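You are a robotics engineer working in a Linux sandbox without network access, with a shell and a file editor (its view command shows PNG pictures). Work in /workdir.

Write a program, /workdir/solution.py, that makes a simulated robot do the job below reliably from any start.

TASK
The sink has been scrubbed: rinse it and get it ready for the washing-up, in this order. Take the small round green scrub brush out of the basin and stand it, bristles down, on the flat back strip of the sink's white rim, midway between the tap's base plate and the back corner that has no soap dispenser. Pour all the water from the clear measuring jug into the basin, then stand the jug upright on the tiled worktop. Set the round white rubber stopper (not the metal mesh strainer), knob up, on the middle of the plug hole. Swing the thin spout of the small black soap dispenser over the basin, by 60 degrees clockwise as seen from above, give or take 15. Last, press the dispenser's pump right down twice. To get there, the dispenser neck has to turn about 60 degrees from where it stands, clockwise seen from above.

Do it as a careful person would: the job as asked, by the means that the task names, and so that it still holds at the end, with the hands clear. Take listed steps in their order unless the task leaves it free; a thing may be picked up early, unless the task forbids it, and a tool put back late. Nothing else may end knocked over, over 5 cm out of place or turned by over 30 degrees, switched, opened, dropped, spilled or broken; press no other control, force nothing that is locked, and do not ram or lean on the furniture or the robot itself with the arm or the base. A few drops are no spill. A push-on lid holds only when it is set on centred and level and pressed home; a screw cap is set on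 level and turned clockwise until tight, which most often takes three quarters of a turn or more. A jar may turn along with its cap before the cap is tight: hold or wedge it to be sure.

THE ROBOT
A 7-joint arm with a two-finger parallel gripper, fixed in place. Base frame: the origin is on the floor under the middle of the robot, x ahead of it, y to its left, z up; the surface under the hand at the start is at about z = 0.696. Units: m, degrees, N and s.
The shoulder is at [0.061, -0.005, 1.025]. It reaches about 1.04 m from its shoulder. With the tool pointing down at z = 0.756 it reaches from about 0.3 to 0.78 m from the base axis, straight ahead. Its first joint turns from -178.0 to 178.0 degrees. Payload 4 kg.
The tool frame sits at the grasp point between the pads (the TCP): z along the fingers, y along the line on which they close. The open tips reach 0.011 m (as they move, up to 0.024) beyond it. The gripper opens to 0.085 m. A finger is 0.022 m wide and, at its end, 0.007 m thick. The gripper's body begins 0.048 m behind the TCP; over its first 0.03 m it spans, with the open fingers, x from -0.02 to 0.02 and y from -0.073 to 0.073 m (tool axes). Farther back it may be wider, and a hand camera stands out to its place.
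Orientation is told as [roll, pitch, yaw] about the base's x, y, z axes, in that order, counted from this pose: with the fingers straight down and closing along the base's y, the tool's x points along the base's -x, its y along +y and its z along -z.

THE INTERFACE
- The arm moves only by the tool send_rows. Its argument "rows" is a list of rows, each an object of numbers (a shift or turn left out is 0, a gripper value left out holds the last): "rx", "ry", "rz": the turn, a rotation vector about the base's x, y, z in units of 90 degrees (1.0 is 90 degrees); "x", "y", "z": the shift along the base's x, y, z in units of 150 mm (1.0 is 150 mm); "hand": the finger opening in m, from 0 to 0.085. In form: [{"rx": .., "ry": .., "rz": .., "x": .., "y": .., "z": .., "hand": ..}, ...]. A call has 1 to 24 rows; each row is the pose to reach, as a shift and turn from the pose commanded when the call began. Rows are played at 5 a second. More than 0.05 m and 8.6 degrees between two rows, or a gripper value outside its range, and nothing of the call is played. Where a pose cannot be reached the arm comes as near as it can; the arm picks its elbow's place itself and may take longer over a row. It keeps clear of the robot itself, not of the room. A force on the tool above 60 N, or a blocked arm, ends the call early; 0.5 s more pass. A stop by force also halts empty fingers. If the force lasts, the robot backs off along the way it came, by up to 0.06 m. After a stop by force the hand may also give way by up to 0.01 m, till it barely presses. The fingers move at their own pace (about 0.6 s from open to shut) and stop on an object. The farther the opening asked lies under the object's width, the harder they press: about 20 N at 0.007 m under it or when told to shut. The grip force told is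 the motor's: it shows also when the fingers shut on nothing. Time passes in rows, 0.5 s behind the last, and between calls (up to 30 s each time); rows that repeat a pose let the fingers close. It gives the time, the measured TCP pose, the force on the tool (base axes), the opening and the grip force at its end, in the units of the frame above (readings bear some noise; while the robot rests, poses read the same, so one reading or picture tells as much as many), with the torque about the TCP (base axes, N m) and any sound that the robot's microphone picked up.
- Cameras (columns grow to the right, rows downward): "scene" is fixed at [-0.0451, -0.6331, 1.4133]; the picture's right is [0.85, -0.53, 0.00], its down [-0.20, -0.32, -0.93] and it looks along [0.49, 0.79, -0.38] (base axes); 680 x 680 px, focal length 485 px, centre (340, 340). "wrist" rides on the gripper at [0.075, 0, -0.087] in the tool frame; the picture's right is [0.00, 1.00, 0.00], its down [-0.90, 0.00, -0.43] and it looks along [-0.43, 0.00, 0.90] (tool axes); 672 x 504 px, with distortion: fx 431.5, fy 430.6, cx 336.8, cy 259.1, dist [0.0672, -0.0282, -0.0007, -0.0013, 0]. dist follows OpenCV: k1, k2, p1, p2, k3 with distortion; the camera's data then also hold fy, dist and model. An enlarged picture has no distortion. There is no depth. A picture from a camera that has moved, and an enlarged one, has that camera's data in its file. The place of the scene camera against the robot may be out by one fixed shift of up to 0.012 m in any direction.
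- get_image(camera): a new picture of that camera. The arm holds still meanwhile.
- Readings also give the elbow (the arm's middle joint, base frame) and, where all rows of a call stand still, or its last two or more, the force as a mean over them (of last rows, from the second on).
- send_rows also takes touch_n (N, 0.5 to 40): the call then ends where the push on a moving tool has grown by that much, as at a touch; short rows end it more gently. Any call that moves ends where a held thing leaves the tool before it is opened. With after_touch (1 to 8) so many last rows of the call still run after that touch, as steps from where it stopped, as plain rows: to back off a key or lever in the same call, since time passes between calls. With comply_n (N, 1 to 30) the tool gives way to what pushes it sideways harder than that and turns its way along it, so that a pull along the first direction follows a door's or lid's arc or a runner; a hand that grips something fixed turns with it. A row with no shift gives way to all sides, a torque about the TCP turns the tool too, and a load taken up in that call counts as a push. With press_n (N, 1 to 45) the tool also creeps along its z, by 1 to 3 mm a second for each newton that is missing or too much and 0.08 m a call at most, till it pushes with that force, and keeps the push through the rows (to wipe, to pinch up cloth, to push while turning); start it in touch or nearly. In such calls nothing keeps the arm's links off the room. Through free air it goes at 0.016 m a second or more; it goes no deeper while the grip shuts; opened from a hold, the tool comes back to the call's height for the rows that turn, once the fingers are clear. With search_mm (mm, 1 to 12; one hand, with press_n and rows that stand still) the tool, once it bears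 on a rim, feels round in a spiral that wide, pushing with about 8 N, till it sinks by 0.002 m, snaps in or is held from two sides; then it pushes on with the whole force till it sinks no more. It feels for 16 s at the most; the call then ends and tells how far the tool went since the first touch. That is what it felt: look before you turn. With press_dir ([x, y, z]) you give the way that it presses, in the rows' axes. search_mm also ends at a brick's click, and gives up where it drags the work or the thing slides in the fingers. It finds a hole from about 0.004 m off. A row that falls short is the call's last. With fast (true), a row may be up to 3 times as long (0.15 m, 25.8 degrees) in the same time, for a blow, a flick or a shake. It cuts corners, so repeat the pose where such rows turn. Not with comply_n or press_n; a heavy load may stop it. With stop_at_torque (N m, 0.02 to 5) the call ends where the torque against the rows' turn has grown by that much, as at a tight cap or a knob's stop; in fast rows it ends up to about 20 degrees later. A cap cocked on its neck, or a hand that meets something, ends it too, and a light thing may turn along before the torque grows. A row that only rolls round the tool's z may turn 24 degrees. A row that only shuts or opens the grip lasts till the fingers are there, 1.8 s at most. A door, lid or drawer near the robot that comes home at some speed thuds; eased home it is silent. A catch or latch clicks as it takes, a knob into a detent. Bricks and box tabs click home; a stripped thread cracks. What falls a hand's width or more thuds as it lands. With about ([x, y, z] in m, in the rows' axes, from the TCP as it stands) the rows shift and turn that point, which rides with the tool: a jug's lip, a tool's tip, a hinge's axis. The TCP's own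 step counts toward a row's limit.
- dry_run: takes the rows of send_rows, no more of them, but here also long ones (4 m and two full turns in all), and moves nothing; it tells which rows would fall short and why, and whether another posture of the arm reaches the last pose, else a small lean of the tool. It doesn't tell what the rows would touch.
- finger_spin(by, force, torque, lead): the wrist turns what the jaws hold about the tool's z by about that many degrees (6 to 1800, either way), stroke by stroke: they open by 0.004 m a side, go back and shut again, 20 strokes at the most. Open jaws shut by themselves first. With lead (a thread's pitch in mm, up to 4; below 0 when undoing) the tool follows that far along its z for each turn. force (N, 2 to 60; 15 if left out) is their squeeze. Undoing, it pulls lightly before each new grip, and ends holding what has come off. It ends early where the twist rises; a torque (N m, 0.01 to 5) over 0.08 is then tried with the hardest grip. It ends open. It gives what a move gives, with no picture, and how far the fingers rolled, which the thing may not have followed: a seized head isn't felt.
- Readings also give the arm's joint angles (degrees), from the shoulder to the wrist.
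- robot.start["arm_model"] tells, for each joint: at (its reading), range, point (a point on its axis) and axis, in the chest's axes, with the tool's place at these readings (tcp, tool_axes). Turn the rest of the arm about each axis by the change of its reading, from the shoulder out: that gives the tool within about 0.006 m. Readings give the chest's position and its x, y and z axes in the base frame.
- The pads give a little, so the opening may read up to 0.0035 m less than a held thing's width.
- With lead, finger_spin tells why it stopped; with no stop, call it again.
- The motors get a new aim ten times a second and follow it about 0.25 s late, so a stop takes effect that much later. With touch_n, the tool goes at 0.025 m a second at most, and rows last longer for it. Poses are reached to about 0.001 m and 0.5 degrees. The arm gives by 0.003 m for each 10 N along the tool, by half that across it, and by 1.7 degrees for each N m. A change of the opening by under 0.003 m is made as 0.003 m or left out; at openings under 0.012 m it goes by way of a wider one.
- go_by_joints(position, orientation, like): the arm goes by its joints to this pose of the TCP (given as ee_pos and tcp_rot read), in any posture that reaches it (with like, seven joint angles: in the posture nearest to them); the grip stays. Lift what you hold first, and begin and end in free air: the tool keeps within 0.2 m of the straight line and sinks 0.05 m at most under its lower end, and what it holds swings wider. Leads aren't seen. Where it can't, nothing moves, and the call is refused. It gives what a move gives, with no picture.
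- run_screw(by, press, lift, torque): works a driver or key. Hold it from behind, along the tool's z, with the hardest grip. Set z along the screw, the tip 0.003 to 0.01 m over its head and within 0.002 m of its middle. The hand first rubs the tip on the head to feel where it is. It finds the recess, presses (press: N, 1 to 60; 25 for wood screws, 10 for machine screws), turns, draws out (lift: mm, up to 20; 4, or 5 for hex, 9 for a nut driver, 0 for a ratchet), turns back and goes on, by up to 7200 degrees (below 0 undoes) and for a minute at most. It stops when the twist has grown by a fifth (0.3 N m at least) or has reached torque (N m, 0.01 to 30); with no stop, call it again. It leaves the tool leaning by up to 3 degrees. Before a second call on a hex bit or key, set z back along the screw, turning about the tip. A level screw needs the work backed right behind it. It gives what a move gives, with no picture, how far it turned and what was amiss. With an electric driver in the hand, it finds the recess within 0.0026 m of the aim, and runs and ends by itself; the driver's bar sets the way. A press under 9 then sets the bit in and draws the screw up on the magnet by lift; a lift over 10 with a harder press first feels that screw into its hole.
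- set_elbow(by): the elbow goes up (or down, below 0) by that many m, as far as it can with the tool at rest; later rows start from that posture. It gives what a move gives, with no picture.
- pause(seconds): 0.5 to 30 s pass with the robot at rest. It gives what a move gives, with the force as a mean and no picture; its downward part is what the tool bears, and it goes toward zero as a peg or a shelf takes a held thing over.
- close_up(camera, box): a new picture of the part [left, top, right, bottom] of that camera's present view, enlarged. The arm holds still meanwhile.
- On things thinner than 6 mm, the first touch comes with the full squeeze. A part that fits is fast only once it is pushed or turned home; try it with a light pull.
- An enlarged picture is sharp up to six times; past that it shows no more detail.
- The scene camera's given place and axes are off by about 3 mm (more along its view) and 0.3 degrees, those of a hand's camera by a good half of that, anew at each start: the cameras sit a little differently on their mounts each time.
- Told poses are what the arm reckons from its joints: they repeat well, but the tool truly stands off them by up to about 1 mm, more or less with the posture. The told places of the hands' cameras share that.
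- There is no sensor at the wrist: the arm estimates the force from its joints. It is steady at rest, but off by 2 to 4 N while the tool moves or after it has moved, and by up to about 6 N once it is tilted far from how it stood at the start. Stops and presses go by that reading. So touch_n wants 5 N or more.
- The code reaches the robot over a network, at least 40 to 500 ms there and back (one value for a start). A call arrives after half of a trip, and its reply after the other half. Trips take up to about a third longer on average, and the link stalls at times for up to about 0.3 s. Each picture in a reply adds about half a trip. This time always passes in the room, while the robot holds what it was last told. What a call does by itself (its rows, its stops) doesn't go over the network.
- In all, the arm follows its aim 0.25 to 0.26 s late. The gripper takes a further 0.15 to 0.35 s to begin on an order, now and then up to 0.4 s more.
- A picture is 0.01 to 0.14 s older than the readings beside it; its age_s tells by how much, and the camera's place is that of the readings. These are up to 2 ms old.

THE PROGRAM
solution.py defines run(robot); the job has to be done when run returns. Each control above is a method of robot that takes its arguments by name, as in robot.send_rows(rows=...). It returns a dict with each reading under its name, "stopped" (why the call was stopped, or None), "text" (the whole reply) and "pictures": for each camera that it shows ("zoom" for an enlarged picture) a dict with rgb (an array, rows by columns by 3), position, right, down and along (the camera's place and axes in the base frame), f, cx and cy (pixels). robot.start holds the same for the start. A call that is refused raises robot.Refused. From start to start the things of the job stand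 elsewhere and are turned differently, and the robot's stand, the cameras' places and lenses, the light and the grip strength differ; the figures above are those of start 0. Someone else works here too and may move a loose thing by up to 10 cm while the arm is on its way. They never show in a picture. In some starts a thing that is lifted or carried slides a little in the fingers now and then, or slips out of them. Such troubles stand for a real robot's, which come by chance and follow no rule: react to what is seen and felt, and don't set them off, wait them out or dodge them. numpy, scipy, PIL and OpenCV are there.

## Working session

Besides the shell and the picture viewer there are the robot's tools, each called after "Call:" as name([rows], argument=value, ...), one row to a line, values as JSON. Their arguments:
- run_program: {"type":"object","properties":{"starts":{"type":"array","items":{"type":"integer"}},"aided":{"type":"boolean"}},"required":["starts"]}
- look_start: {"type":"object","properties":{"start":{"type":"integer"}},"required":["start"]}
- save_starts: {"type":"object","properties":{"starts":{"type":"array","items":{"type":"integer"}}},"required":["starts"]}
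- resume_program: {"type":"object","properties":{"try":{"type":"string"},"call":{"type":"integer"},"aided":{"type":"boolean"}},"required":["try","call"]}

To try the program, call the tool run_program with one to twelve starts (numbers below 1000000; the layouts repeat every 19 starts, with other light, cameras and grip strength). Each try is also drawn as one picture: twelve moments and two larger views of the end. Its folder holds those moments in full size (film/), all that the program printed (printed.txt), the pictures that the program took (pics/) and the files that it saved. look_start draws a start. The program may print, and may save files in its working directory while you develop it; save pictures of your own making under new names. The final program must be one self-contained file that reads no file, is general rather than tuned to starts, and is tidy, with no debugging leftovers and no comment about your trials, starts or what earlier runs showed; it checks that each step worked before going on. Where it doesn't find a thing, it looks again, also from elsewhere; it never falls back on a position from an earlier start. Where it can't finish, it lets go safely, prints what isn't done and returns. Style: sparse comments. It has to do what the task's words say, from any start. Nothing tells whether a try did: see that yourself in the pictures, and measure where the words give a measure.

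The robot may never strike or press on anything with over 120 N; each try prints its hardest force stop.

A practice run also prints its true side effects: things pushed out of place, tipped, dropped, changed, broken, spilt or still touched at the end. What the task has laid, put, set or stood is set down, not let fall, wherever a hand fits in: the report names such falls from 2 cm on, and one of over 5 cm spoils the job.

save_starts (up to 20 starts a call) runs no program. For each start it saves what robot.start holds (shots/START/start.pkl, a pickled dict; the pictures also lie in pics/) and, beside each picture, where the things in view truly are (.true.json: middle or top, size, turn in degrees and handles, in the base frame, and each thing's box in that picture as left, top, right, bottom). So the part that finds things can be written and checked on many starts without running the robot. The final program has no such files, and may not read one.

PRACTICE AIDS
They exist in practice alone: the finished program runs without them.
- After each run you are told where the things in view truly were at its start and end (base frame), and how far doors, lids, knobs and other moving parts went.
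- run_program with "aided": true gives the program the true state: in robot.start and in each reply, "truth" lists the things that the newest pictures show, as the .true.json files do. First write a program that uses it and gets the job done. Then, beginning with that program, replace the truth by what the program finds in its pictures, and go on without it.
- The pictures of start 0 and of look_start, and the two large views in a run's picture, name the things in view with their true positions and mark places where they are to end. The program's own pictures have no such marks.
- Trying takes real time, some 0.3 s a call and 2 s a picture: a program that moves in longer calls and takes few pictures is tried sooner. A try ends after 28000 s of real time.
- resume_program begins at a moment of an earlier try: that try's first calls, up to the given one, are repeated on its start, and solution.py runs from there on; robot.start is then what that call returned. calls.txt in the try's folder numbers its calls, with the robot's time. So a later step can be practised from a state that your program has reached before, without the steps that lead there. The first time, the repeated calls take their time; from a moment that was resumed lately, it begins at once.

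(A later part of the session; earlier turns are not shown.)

```bash
cd /workdir && cat dev/a_base.py dev/b_plan.py dev/c_move.py dev/dbg.py dev/dbg_end.py
```

```text
"""Rinse the sink and make it ready: brush, jug, stopper, soap dispenser.

Places are in the sink's frame unless said otherwise: the origin lies on the floor
under the plug hole, x points to the wall, y to the left, z up. Units: m, degrees, N.
"""
from collections import namedtuple
from contextlib import suppress
from functools import partial
from itertools import product

import cv2
import numpy as np
from scipy import ndimage, optimize
from scipy.spatial.transform import Rotation

X, Y, Z = np.eye(3)

# The sink and its fittings.
FLOOR_Z, TOP_Z, RIM_Z = 0.696, 0.903, 0.915
RIM = (-0.243, 0.319, -0.309, 0.345)
BASIN = (-0.178, 0.172, -0.24, 0.272)
TAP = np.array([0.238, 0.019])
PLATE = (0.202, 0.269, -0.111, 0.149)
LEDGE = np.array([0.249, (PLATE[3] + RIM[3]) / 2 - 0.002, RIM_Z])
PUMP = np.array([0.237, -0.188])
PUMP_TOP = 0.98


class Unfinished(Exception):
    """A step cannot be completed."""


class Slipped(Exception):
    """What the hand should hold is not in it."""


# ---------------------------------------------------------------- geometry

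def unit(v):
    v = np.asarray(v, float)
    return v / np.linalg.norm(v, axis=-1, keepdims=True)


def turn(axis, degrees):
    x, y, z = unit(axis)
    skew = np.array([[0, -z, y], [z, 0, -x], [-y, x, 0]])
    angle = np.radians(degrees)[..., None, None]
    return np.eye(3) + np.sin(angle) * skew + (1 - np.cos(angle)) * (skew @ skew)


def heading(degrees):
    a = np.radians(degrees)
    return np.stack([np.cos(a), np.sin(a), np.zeros_like(a)], -1)


def bearing(v):
    return float(np.degrees(np.arctan2(v[1], v[0])))


def wrap(degrees):
    return (degrees + 180.0) % 360.0 - 180.0


def at_height(xy, z):
    return np.array([xy[0], xy[1], z], float)


def apart(a, b):
    return float(np.hypot(a[0] - b[0], a[1] - b[1]))


def hand_axes(toward, lean, flip=False):
    """Tool axes with the fingers leaning from straight down toward a heading.

    The camera rides on the side the fingers point to, or with flip on the other side.
    """
    axes = turn(Z, toward) @ turn(Y, -lean) @ np.diag([1.0, -1.0, -1.0])
    return axes @ turn(Z, 180) if flip else axes


def between(a, b, step=0.03, turn_step=6.0):
    """Poses (position, axes) on the straight way from a to b, a itself left out."""
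    swing = Rotation.from_matrix(b[1] @ a[1].T).as_rotvec()
    count = int(np.ceil(max(np.linalg.norm(b[0] - a[0]) / step,
                            np.degrees(np.linalg.norm(swing)) / turn_step, 1e-6)))
    share = np.arange(1, count + 1)[:, None] / count
    return list(zip(a[0] + share * (b[0] - a[0]), Rotation.from_rotvec(share * swing).as_matrix() @ a[1]))


def through(poses, step=0.03, turn_step=6.0):
    way = [poses[0]]
    for a, b in zip(poses, poses[1:]):
        way += between(a, b, step, turn_step)
    return way


def shifted(pose, by):
    return pose[0] + by, pose[1]


def turned(pose, rotation, about):
    return about + rotation @ (pose[0] - about), rotation @ pose[1]


def swept(pose, axis, angles, about, shifts):
    """A pose turned about a point by each of the angles, and shifted as well."""
    return list(zip(*shifted(turned(pose, turn(axis, angles), about), shifts)))


class Frame:
    """The sink's frame as it lies in the robot's base frame."""

    def __init__(self, x=0.0, y=0.0, yaw=0.0):
        self.origin, self.yaw, self.axes = np.array([x, y, 0.0]), yaw, turn(Z, yaw)

    def to_base(self, points):
        return np.asarray(points, float) @ self.axes.T + self.origin

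    def from_base(self, points):
        return (np.asarray(points, float) - self.origin) @ self.axes

    def moved(self, dx, dy, dyaw):
        return Frame(*self.to_base([dx, dy, 0.0])[:2], self.yaw + dyaw)


# ---------------------------------------------------------------- arm and room

def box_distance(points, box):
    box = np.asarray(box, points.dtype)
    over = np.maximum(box[0::2] - points, points - box[1::2])
    outside = np.maximum(over, 0)
    deepest = np.maximum(np.maximum(over[..., 0], over[..., 1]), over[..., 2])
    return np.sqrt(np.einsum('...i,...i', outside, outside)) + np.minimum(deepest, 0)


def rod_distance(points, a, b, radius):
    a, b = np.asarray(a, points.dtype), np.asarray(b, points.dtype)
    along, offset = b - a, points - a
    share = np.clip(np.einsum('...i,...i', offset, along) / np.einsum('...i,...i', along, along), 0, 1)
    offset = offset - share[..., None] * along
    return np.sqrt(np.einsum('...i,...i', offset, offset)) - radius


class Room:
    """Distances to the space that the arm has to keep out of."""

    CORNER = np.array([-0.9, -0.9, 0.6])
    CELL = 0.0125
    SHAPE = (116, 164, 104)
    BLOCKS = [
        (0.345, 1.0, -2.0, 2.0, 0.0, 3.0),       # wall
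        (0.315, 1.0, -2.0, 0.5, 1.27, 1.32),     # window sill
        (-0.39, 1.0, 0.43, 2.0, 0.0, RIM_Z),     # deep part of the worktop
        (-0.16, 0.32, -2.0, -0.45, 0.0, 1.05),   # dish rack
        (0.2, 0.35, 0.46, 0.85, 0.0, 1.2),       # bottles
        (0.06, 0.35, 0.65, 2.0, 0.0, 1.01),      # mug and glass
        (-0.17, 0.1, 0.7, 2.0, 0.0, 0.97),       # strainer and dishes
        (-0.12, 0.2, 0.5, 0.8, 0.0, 0.94),       # sponge and scourers
    ]

    def __init__(self):
        grid = (np.moveaxis(np.indices(self.SHAPE), 0, -1) * self.CELL + self.CORNER).astype(np.float32)
        hollow = np.array(BASIN + (FLOOR_Z, 3.0)) + np.array([1, -1, 1, -1, 1, 0]) * 0.03
        near = np.maximum(box_distance(grid, (-0.3, 1.0, -2.0, 2.0, 0.0, RIM_Z)),
                          0.03 - box_distance(grid, hollow))
        for block in self.BLOCKS:
            near = np.minimum(near, box_distance(grid, block))
        arch = [(TAP[0] - 0.105 + 0.105 * np.cos(a), TAP[1], 1.235 + 0.105 * np.sin(a))
                for a in np.radians(np.arange(0, 181, 30))]
        line = [at_height(TAP, 1.1)] + arch
        rods = [(a, b, 0.017) for a, b in zip(line, line[1:])]
        rods += [(arch[-1], at_height(arch[-1], 1.165), 0.024),
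                 (at_height(TAP, RIM_Z), at_height(TAP, 1.1), 0.033),
                 (at_height(TAP, 1.026), at_height(TAP - (0, 0.07), 1.026), 0.024),
                 (at_height(TAP - (0, 0.075), 1.04), at_height(TAP + (0.065, -0.09), 1.115), 0.014)]
        for rod in rods:
            near = np.minimum(near, rod_distance(grid, *rod))
        self.field = near
        self.things = {}

    def distance(self, points, ignore=()):
        cells = np.moveaxis((points - self.CORNER) / self.CELL, -1, 0)
        near = ndimage.map_coordinates(self.field, cells, order=1, mode='nearest')
        for name, (xy, radius, top) in self.things.items():
            if name not in ignore:
                side = np.hypot(points[..., 0] - xy[0], points[..., 1] - xy[1]) - radius
                above = points[..., 2] - top
                near = np.minimum(near, np.hypot(np.maximum(side, 0), np.maximum(above, 0))
                                  + np.minimum(np.maximum(side, above), 0))
        return near


class Arm:
    """Kinematics for many postures at once (radians, base frame), with the arm as spheres."""

    HAND = np.array([
        (0, 0.05, -0.035, 0.02), (0, -0.05, -0.035, 0.02), (0, 0.05, -0.065, 0.024),
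        (0, -0.05, -0.065, 0.024), (0, 0, -0.085, 0.036), (0, 0, -0.12, 0.045),
        (0, 0, -0.16, 0.043), (0, 0, -0.2, 0.042), (0, 0, -0.24, 0.042), (0, 0, -0.275, 0.048),
        (-0.04, 0, -0.105, 0.03), (0.082, 0, -0.103, 0.027), (0.058, 0.028, -0.158, 0.028),
        (0.058, -0.028, -0.158, 0.028)])
    TIPS = np.array([(0, 0.047, 0, 0.014), (0, -0.047, 0, 0.014), (0, 0, 0.01, 0.014)])
    MAST = ((-0.052, 0.175, 0.7), (-0.052, 0.175, 1.5), 0.03)
    HEAD = (-0.12, 0.02, 0.08, 0.27, 1.48, 1.59)

    def __init__(self, start):
        model, chest = start['arm_model'], np.array(start['chest axes']).T
        self.rest = np.radians(model['at'])
        self.low, self.high = np.radians(model['range']).T
        self.points = np.array(model['point']) @ chest.T + start['chest position']
        self.axes = unit(np.array(model['axis']) @ chest.T)
        self.tcp = chest @ model['tcp'] + start['chest position']
        self.tool = Rotation.from_matrix(chest @ np.array(model['tool_axes']).T).as_matrix()
        self.skew = np.cross(self.axes[:, None], np.eye(3)[None]).transpose(0, 2, 1)
        self.shoulder = at_height(self.points[0], self.points[1][2])
        elbow, wrist = self.points[3], self.points[5]
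        self.upper, self.fore = np.linalg.norm(elbow - self.shoulder), np.linalg.norm(wrist - elbow)
        self.hand_length = np.linalg.norm(self.tcp - wrist)
        self.tool_at_zero = self.forward(np.zeros((1, 7)))[1][0]

    def forward(self, q):
        """Tool position and axes, and each joint's point and axis."""
        angle = (q - self.rest)[..., None, None]
        steps = np.eye(3) + np.sin(angle) * self.skew + (1 - np.cos(angle)) * (self.skew @ self.skew)
        points, axes = np.empty((2, len(q), 7, 3))
        points[:, 0], axes[:, 0], rotation = self.points[0], self.axes[0], steps[:, 0]
        for i in range(1, 7):
            points[:, i] = points[:, i - 1] + rotation @ (self.points[i] - self.points[i - 1])
            axes[:, i] = rotation @ self.axes[i]
            rotation = rotation @ steps[:, i]
        return points[:, 6] + rotation @ (self.tcp - self.points[6]), rotation @ self.tool, points, axes

    def track(self, q, position, rotation, rounds=2):
        """Least joint motion to nearby poses, as the arm makes it; also the miss that is left."""
        for i in range(rounds + 1):
            p, r, points, axes = self.forward(q)
            miss = np.hstack([position - p, 0.5 * np.cross(r, rotation, axis=1).sum(2)])
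            if i == rounds:
                return q, np.linalg.norm(miss, axis=1)
            jacobian = np.concatenate([np.cross(axes, p[:, None] - points), axes], 2)
            square = jacobian.transpose(0, 2, 1) @ jacobian + 2e-5 * np.eye(6)
            q = q + (jacobian @ np.linalg.solve(square, miss[..., None]))[..., 0]

    def postures(self, position, rotation, swivels=np.arange(-84, 85, 14)):
        """Postures for poses, over the elbow's swivel; returns each one's pose index too."""
        index = np.repeat(np.arange(len(position)), len(swivels))
        swivel = np.radians(np.tile(swivels, len(position)))[:, None]
        line = (position - self.hand_length * rotation[:, :, 2] - self.shoulder)[index]
        reach = np.linalg.norm(line, axis=1, keepdims=True)
        along = line / reach
        side = unit(np.cross(Z, along))
        cosine = np.clip((self.upper ** 2 + reach ** 2 - self.fore ** 2) / (2 * self.upper * reach), -1, 0.9999)
        out = np.cos(swivel) * np.cross(along, side) + np.sin(swivel) * side
        upper = cosine * along + np.sqrt(1 - cosine ** 2) * out
        fore = unit(line - self.upper * upper)
        hinge = unit(np.cross(upper, fore))
        bend = np.arccos(np.clip((upper * fore).sum(1), -1, 1))

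        def both(m):
            a, c = np.arctan2(m[:, 1, 2], m[:, 0, 2]), np.arctan2(m[:, 2, 1], -m[:, 2, 0])
            b = np.arccos(np.clip(m[:, 2, 2], -1, 1))
            return np.stack([a, b, c], 1), np.stack([a + np.pi, -b, c + np.pi], 1)

        upper_axes = np.stack([np.cross(hinge, upper), hinge, upper], 2)
        fore_axes = np.stack([np.cross(hinge, fore), hinge, fore], 2)
        rest = fore_axes.transpose(0, 2, 1) @ rotation[index] @ self.tool_at_zero.T
        q = np.vstack([np.column_stack([s * (1, 1, -1), bend, w * (-1, 1, -1)])
                       for s in both(upper_axes) for w in both(rest)])
        q, index = (q + np.pi) % (2 * np.pi) - np.pi, np.tile(index, 4)
        keep = (self.slack(q) > -3) & (np.abs(q[:, 0]) < 2.4)
        q, index = q[keep], index[keep]
        q, miss = self.track(q, position[index], rotation[index], 3)
        return q[miss < 1e-3], index[miss < 1e-3]

    def slack(self, q):
        """Degrees left to the nearest joint limit."""
        return np.degrees(np.minimum(q - self.low, self.high - q).min(1))

    def spheres(self, q, extra):
        """Centres and radii of the arm's spheres, and how clear it is of the robot itself."""
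        p, r, points, axes = self.forward(q)
        elbow, wrist = points[:, 3], points[:, 5]
        links = [(self.shoulder + s * (elbow - self.shoulder), 0.07) for s in (0.3, 0.55, 0.8)]
        links += [(elbow + s * axes[:, 3], 0.058) for s in (-0.025, 0.025)]
        links += [(elbow + s * (wrist - elbow), radius) for s, radius in
                  ((0.2, 0.065), (0.38, 0.052), (0.54, 0.045), (0.68, 0.044), (0.84, 0.052))]
        links += [(wrist + s * axes[:, 5], 0.045) for s in (-0.026, 0.026)]
        hand = np.vstack([self.HAND, extra])
        centres = np.concatenate([np.stack([c for c, _ in links], 1),
                                  p[:, None] + hand[:, :3] @ r.transpose(0, 2, 1)], 1)
        radii = np.r_[[radius for _, radius in links], hand[:, 3]]
        own = np.minimum(rod_distance(centres, *self.MAST), box_distance(centres, self.HEAD)) - radii
        outer = centres[:, 10:]
        trunk = np.minimum(rod_distance(outer, at_height(self.shoulder, 0.5), self.shoulder, 0.075),
                           rod_distance(outer, self.shoulder, elbow[:, None], 0.065)) - radii[10:]
        return centres, radii, 1.5 * np.minimum(own.min(1), trunk.min(1)) + 0.015


NOTHING = np.zeros((0, 4))

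Choice = namedtuple("Choice", "index posture cost clearance slack")


class Planner:
    """Picks postures and ways that keep clear of the room and of the joint limits."""

    def __init__(self, start):
        self.arm, self.room, self.sink = Arm(start), Room(), Frame()
        self.random = np.random.default_rng(0)
        self.dead_ends = []

    @property
    def shoulder(self):
        return self.sink.from_base(self.arm.shoulder)

    def clearance(self, q, extra=NOTHING, ignore=()):
        centres, radii, own = self.arm.spheres(q, extra)
        return np.minimum((self.room.distance(self.sink.from_base(centres), ignore) - radii).min(1), own)

    def pose(self, q):
        p, r, _, _ = self.arm.forward(q[None])
        return self.sink.from_base(p[0]), self.sink.axes.T @ r[0]

    def choose(self, ways, now, costs=None, extra=NOTHING, ignore=(), least=(0.006, 4.0),
               from_here=False, backward=False):
        """The best of these ways (lists of poses) and the posture to begin it in, or None.

        A way whose end is the hard part is searched faster backward.
        """
        if not ways:
            return None
        ways = [way[::-1] if backward else way for way in ways]
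        length = max(map(len, ways))
        padded = [way + way[-1:] * (length - len(way)) for way in ways]
        position = self.sink.to_base([[pose[0] for pose in way] for way in padded])
        rotation = self.sink.axes @ np.array([[pose[1] for pose in way] for way in padded])
        if from_here:
            first, index = np.tile(now, (len(ways), 1)), np.arange(len(ways))
        else:
            first, index = self.arm.postures(position[:, 0], rotation[:, 0])
        q, clear, slack = first, np.full(len(first), 0.045), np.full(len(first), 20.0)
        for i in range(length):
            before = q
            q, miss = self.arm.track(q, position[index, i], rotation[index, i])
            slack = np.minimum(slack, self.arm.slack(q))
            clear = np.minimum(clear, self.clearance(q, extra, ignore))
            keep = ((miss < 2e-3) & (np.abs(q - before).max(1) < 0.4)
                    & (clear > least[0]) & (slack > least[1]))
            q, first, index, clear, slack = q[keep], first[keep], index[keep], clear[keep], slack[keep]
            if not len(q):
                return None
        first = q if backward else first
        cost = 3 * (1 - clear / 0.045) ** 2 + 3 * (1 - slack / 20) ** 2 + 0.12 * np.abs(first - now).sum(1)
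        if costs is not None:
            cost = cost + np.asarray(costs)[index]
        cost += np.maximum(-first[:, 1], 0) * 1.5
        for posture in self.dead_ends:
            cost += 4 * (np.abs(first - posture)[:, :4].max(1) < 0.5)
        best = np.argmin(cost)
        return Choice(index[best], first[best], cost[best], clear[best], slack[best])

    def route(self, begin, end):
        """Postures from begin to end with free straight joint moves between them, or None."""
        ends = np.array([begin, end])
        weights = np.array([1, 1, 0.7, 0.7, 0.35, 0.35, 0.15])
        room_at_ends = self.clearance(ends, Arm.TIPS) - 0.004

        def extend(a, b):
            """The postures from a toward b as far as they are free, and whether that is all the way."""
            q = np.linspace(a, b, int(np.linalg.norm((b - a) * weights) / 0.025) + 2)
            away = np.linalg.norm((q[:, None] - ends) * weights, axis=2)
            need = np.minimum((room_at_ends + 0.05 * np.maximum(away - 0.1, 0)).min(1), 0.033)
            blocked = np.flatnonzero(self.clearance(q, Arm.TIPS) < need)
            return (q[:blocked[0]], False) if len(blocked) else (q, True)

        def grow(tree, aim):
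            nodes, parents = tree
            parent = int(np.argmin(np.linalg.norm((np.array(nodes) - aim) * weights, axis=1)))
            q, whole = extend(nodes[parent], aim)
            added = list(q[8:-2:8]) + [aim] * whole
            parents += [parent, *range(len(nodes), len(nodes) + len(added) - 1)][:len(added)]
            nodes += added
            return whole, bool(added)

        def branch(tree):
            i, nodes = len(tree[0]) - 1, []
            while i >= 0:
                nodes.append(tree[0][i])
                i = tree[1][i]
            return nodes

        if extend(begin, end)[1]:
            return [begin, end]
        trees = ([begin], [-1]), ([end], [-1])
        for i in range(1500):
            aim = begin + self.random.random() * (end - begin) + self.random.normal(size=7) * self.random.uniform(0.2, 1.2)
            aim = np.clip(aim, self.arm.low + 0.14, self.arm.high - 0.14)
            if grow(trees[i % 2], aim)[1] and grow(trees[1 - i % 2], trees[i % 2][0][-1])[0]:
                break
        else:
            return None
        found = branch(trees[0])[::-1] + branch(trees[1])[1:]
        for _ in range(80):
            i, j = np.sort(self.random.choice(len(found) - 1, 2, replace=False))
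            a, b = (found[k] + self.random.random() * (found[k + 1] - found[k]) for k in (i, j))
            if extend(a, b)[1]:
                found = found[:i + 1] + [a, b] + found[j + 1:]
        route, i = [begin], 0
        while i < len(found) - 1:
            i = next(j for j in range(len(found) - 1, i, -1) if j == i + 1 or extend(found[i], found[j])[1])
            route.append(found[i])
        return route


# ---------------------------------------------------------------- motion

class Hand:
    """Moves the tool, with poses given in the sink's frame."""

    DOWN = np.diag([-1.0, 1.0, -1.0])

    def __init__(self, robot, planner):
        self.robot, self.planner, self.state = robot, planner, robot.start
        self.aim = self.base_pose()

    def base_pose(self):
        axes = Rotation.from_euler('xyz', self.state['tcp_rot'], degrees=True).as_matrix() @ self.DOWN
        return np.array(self.state['ee_pos']), axes

    @property
    def pose(self):
        (position, axes), sink = self.base_pose(), self.planner.sink
        return sink.from_base(position), sink.axes.T @ axes

    @property
    def target(self):
        sink = self.planner.sink
        return sink.from_base(self.aim[0]), sink.axes.T @ self.aim[1]

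    @property
    def posture(self):
        return np.radians(self.state['joint angles'])

    @property
    def gap(self):
        return self.state['finger_gap']

    @property
    def force(self):
        return np.array(self.state['force']) @ self.planner.sink.axes

    def take(self, reply):
        self.state = reply
        trace(self, reply)  # DEV
        return reply

    def follow(self, poses, opening=None, **options):
        """Plays poses as rows; returns why it stopped early, or None."""
        sink = self.planner.sink
        for i in range(0, len(poses), 24):
            rows = []
            for position, axes in poses[i:i + 24]:
                aim = sink.to_base(position), sink.axes @ axes
                swing = Rotation.from_matrix(aim[1] @ self.aim[1].T).as_rotvec() / (np.pi / 2)
                row = dict(zip(('x', 'y', 'z', 'rx', 'ry', 'rz'), np.r_[(aim[0] - self.aim[0]) / 0.15, swing].tolist()))
                rows.append(row if opening is None else dict(row, hand=float(opening)))
            stopped = self.take(self.robot.send_rows(rows=rows, **options))['stopped']
            off = np.linalg.norm(self.base_pose()[0] - aim[0])
            free = np.linalg.norm(self.force) < 6
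            self.aim = self.base_pose() if stopped or (free and off > 0.003) else aim
            stopped = stopped or ('fell short' if free and off > 0.02 else None)
            if stopped:
                return stopped
        return None

    def move(self, *poses, step=0.03, turn_step=6.0, **options):
        return self.follow(through([self.target, *poses], step, turn_step)[1:], **options)

    def grip(self, opening):
        return self.follow([self.target] * 2, opening)

    def rest(self, seconds):
        self.take(self.robot.pause(seconds=seconds))

    def travel(self, posture):
        """Goes to a posture through free air, in short joint moves."""
        for _ in range(4):
            route = self.planner.route(self.posture, posture)
            if route is None:
                break
            stops = [q for a, b in zip(route, route[1:]) for q in
                     np.linspace(a, b, int((np.abs(b - a) / (0.6, 0.5, 0.7, 0.6, 0.9, 0.7, 1.6)).max()) + 2)[1:]]
            if all(self.hop(q) for q in stops):
                return True
        self.planner.dead_ends.append(posture)
        return False

    def hop(self, q):
        position, axes, _, _ = self.planner.arm.forward(q[None])
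        angles = Rotation.from_matrix(axes[0] @ self.DOWN).as_euler('xyz', degrees=True)
        try:
            reply = self.take(self.robot.go_by_joints(position=position[0].tolist(), orientation=angles.tolist(),
                                                      like=np.degrees(q).tolist()))
        except self.robot.Refused as refusal:
            log('refused', refusal, np.degrees(q).round())  # DEV
            return False
        arrived = not reply['stopped'] and np.linalg.norm(self.base_pose()[0] - position[0]) < 0.005
        self.aim = (position[0], axes[0]) if arrived else self.base_pose()
        log('   hop off', np.degrees(self.posture - q).round())  # DEV
        return arrived and np.abs(self.posture - q).max() < 0.35
import pickle, time, re
np.set_printoptions(precision=4, suppress=True, linewidth=160)
TRUTH = {}
SHOTS = []
STATE = {}
LOG = open('log.txt', 'w')
def log(*a): print(*a, file=LOG, flush=True)
def trace(hand, r):
    for t in r.get('truth', []) or []: TRUTH[t['name']] = t
    p, R = hand.pose; STATE.update(r)
    extra = [l for l in r['text'].split('\n') if not re.match(r'(clock|ee_pos|tcp_rot|force:|ft_torque|finger_gap|grip_force|joint|elbow|chest|mean force|stopped)', l)]
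    log(' t', r['clock'], p.round(4), 'z', R[:, 2].round(2), 'q', np.round(r['joint angles']).astype(int), 'F', hand.force.round(1), 'T', r['ft_torque'], 'gap', r['finger_gap'], r['grip_force'], (r['stopped'] or '')[:90], extra or '')

NAMES = dict(brush='palm scrub brush', stopper='rubber sink stopper', jug='measuring jug')
TAG = ['']
def begin(name):
    TAG[0] = name; log('#####', name)
def keep(r, camera, sink):
    for t in r.get('truth', []) or []: TRUTH[t['name']] = t
    seen = [t['name'] for t in r.get('truth', []) or []]
    T = Frame(*TRUTH['plug hole']['top'][:2], TRUTH['white sink']['yaw'] + 90) if 'plug hole' in TRUTH and 'white sink' in TRUTH else sink
    log('shot', len(SHOTS), camera, *[f"{k} {T.from_base(TRUTH[n]['centre']).round(3)} yaw {wrap(TRUTH[n]['yaw'] - T.yaw)} tilt {TRUTH[n]['tilt']};" for k, n in NAMES.items() if n in seen],
        *[f"{n} {TRUTH[n]['now']};" for n in ('dispenser neck', 'soap pump') if n in seen])
    q = dict(r['pictures'][camera]); q['rgb'] = cv2.imencode('.png', q['rgb'])[1]
    SHOTS.append(dict(pic=q, tag=TAG[0], cam=camera, truth=dict(TRUTH), seen=seen, state={k: v for k, v in STATE.items() if k not in ('pictures', 'text', 'truth', 'arm_model')}, sink=(*T.origin[:2], T.yaw)))


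run_job = run
def run(robot):
    for t in robot.start.get('truth', []) or []: TRUTH[t['name']] = t
    STATE.update(robot.start)
    try: run_job(robot)
    finally: pickle.dump(SHOTS, open('shots.pkl', 'wb'))
```

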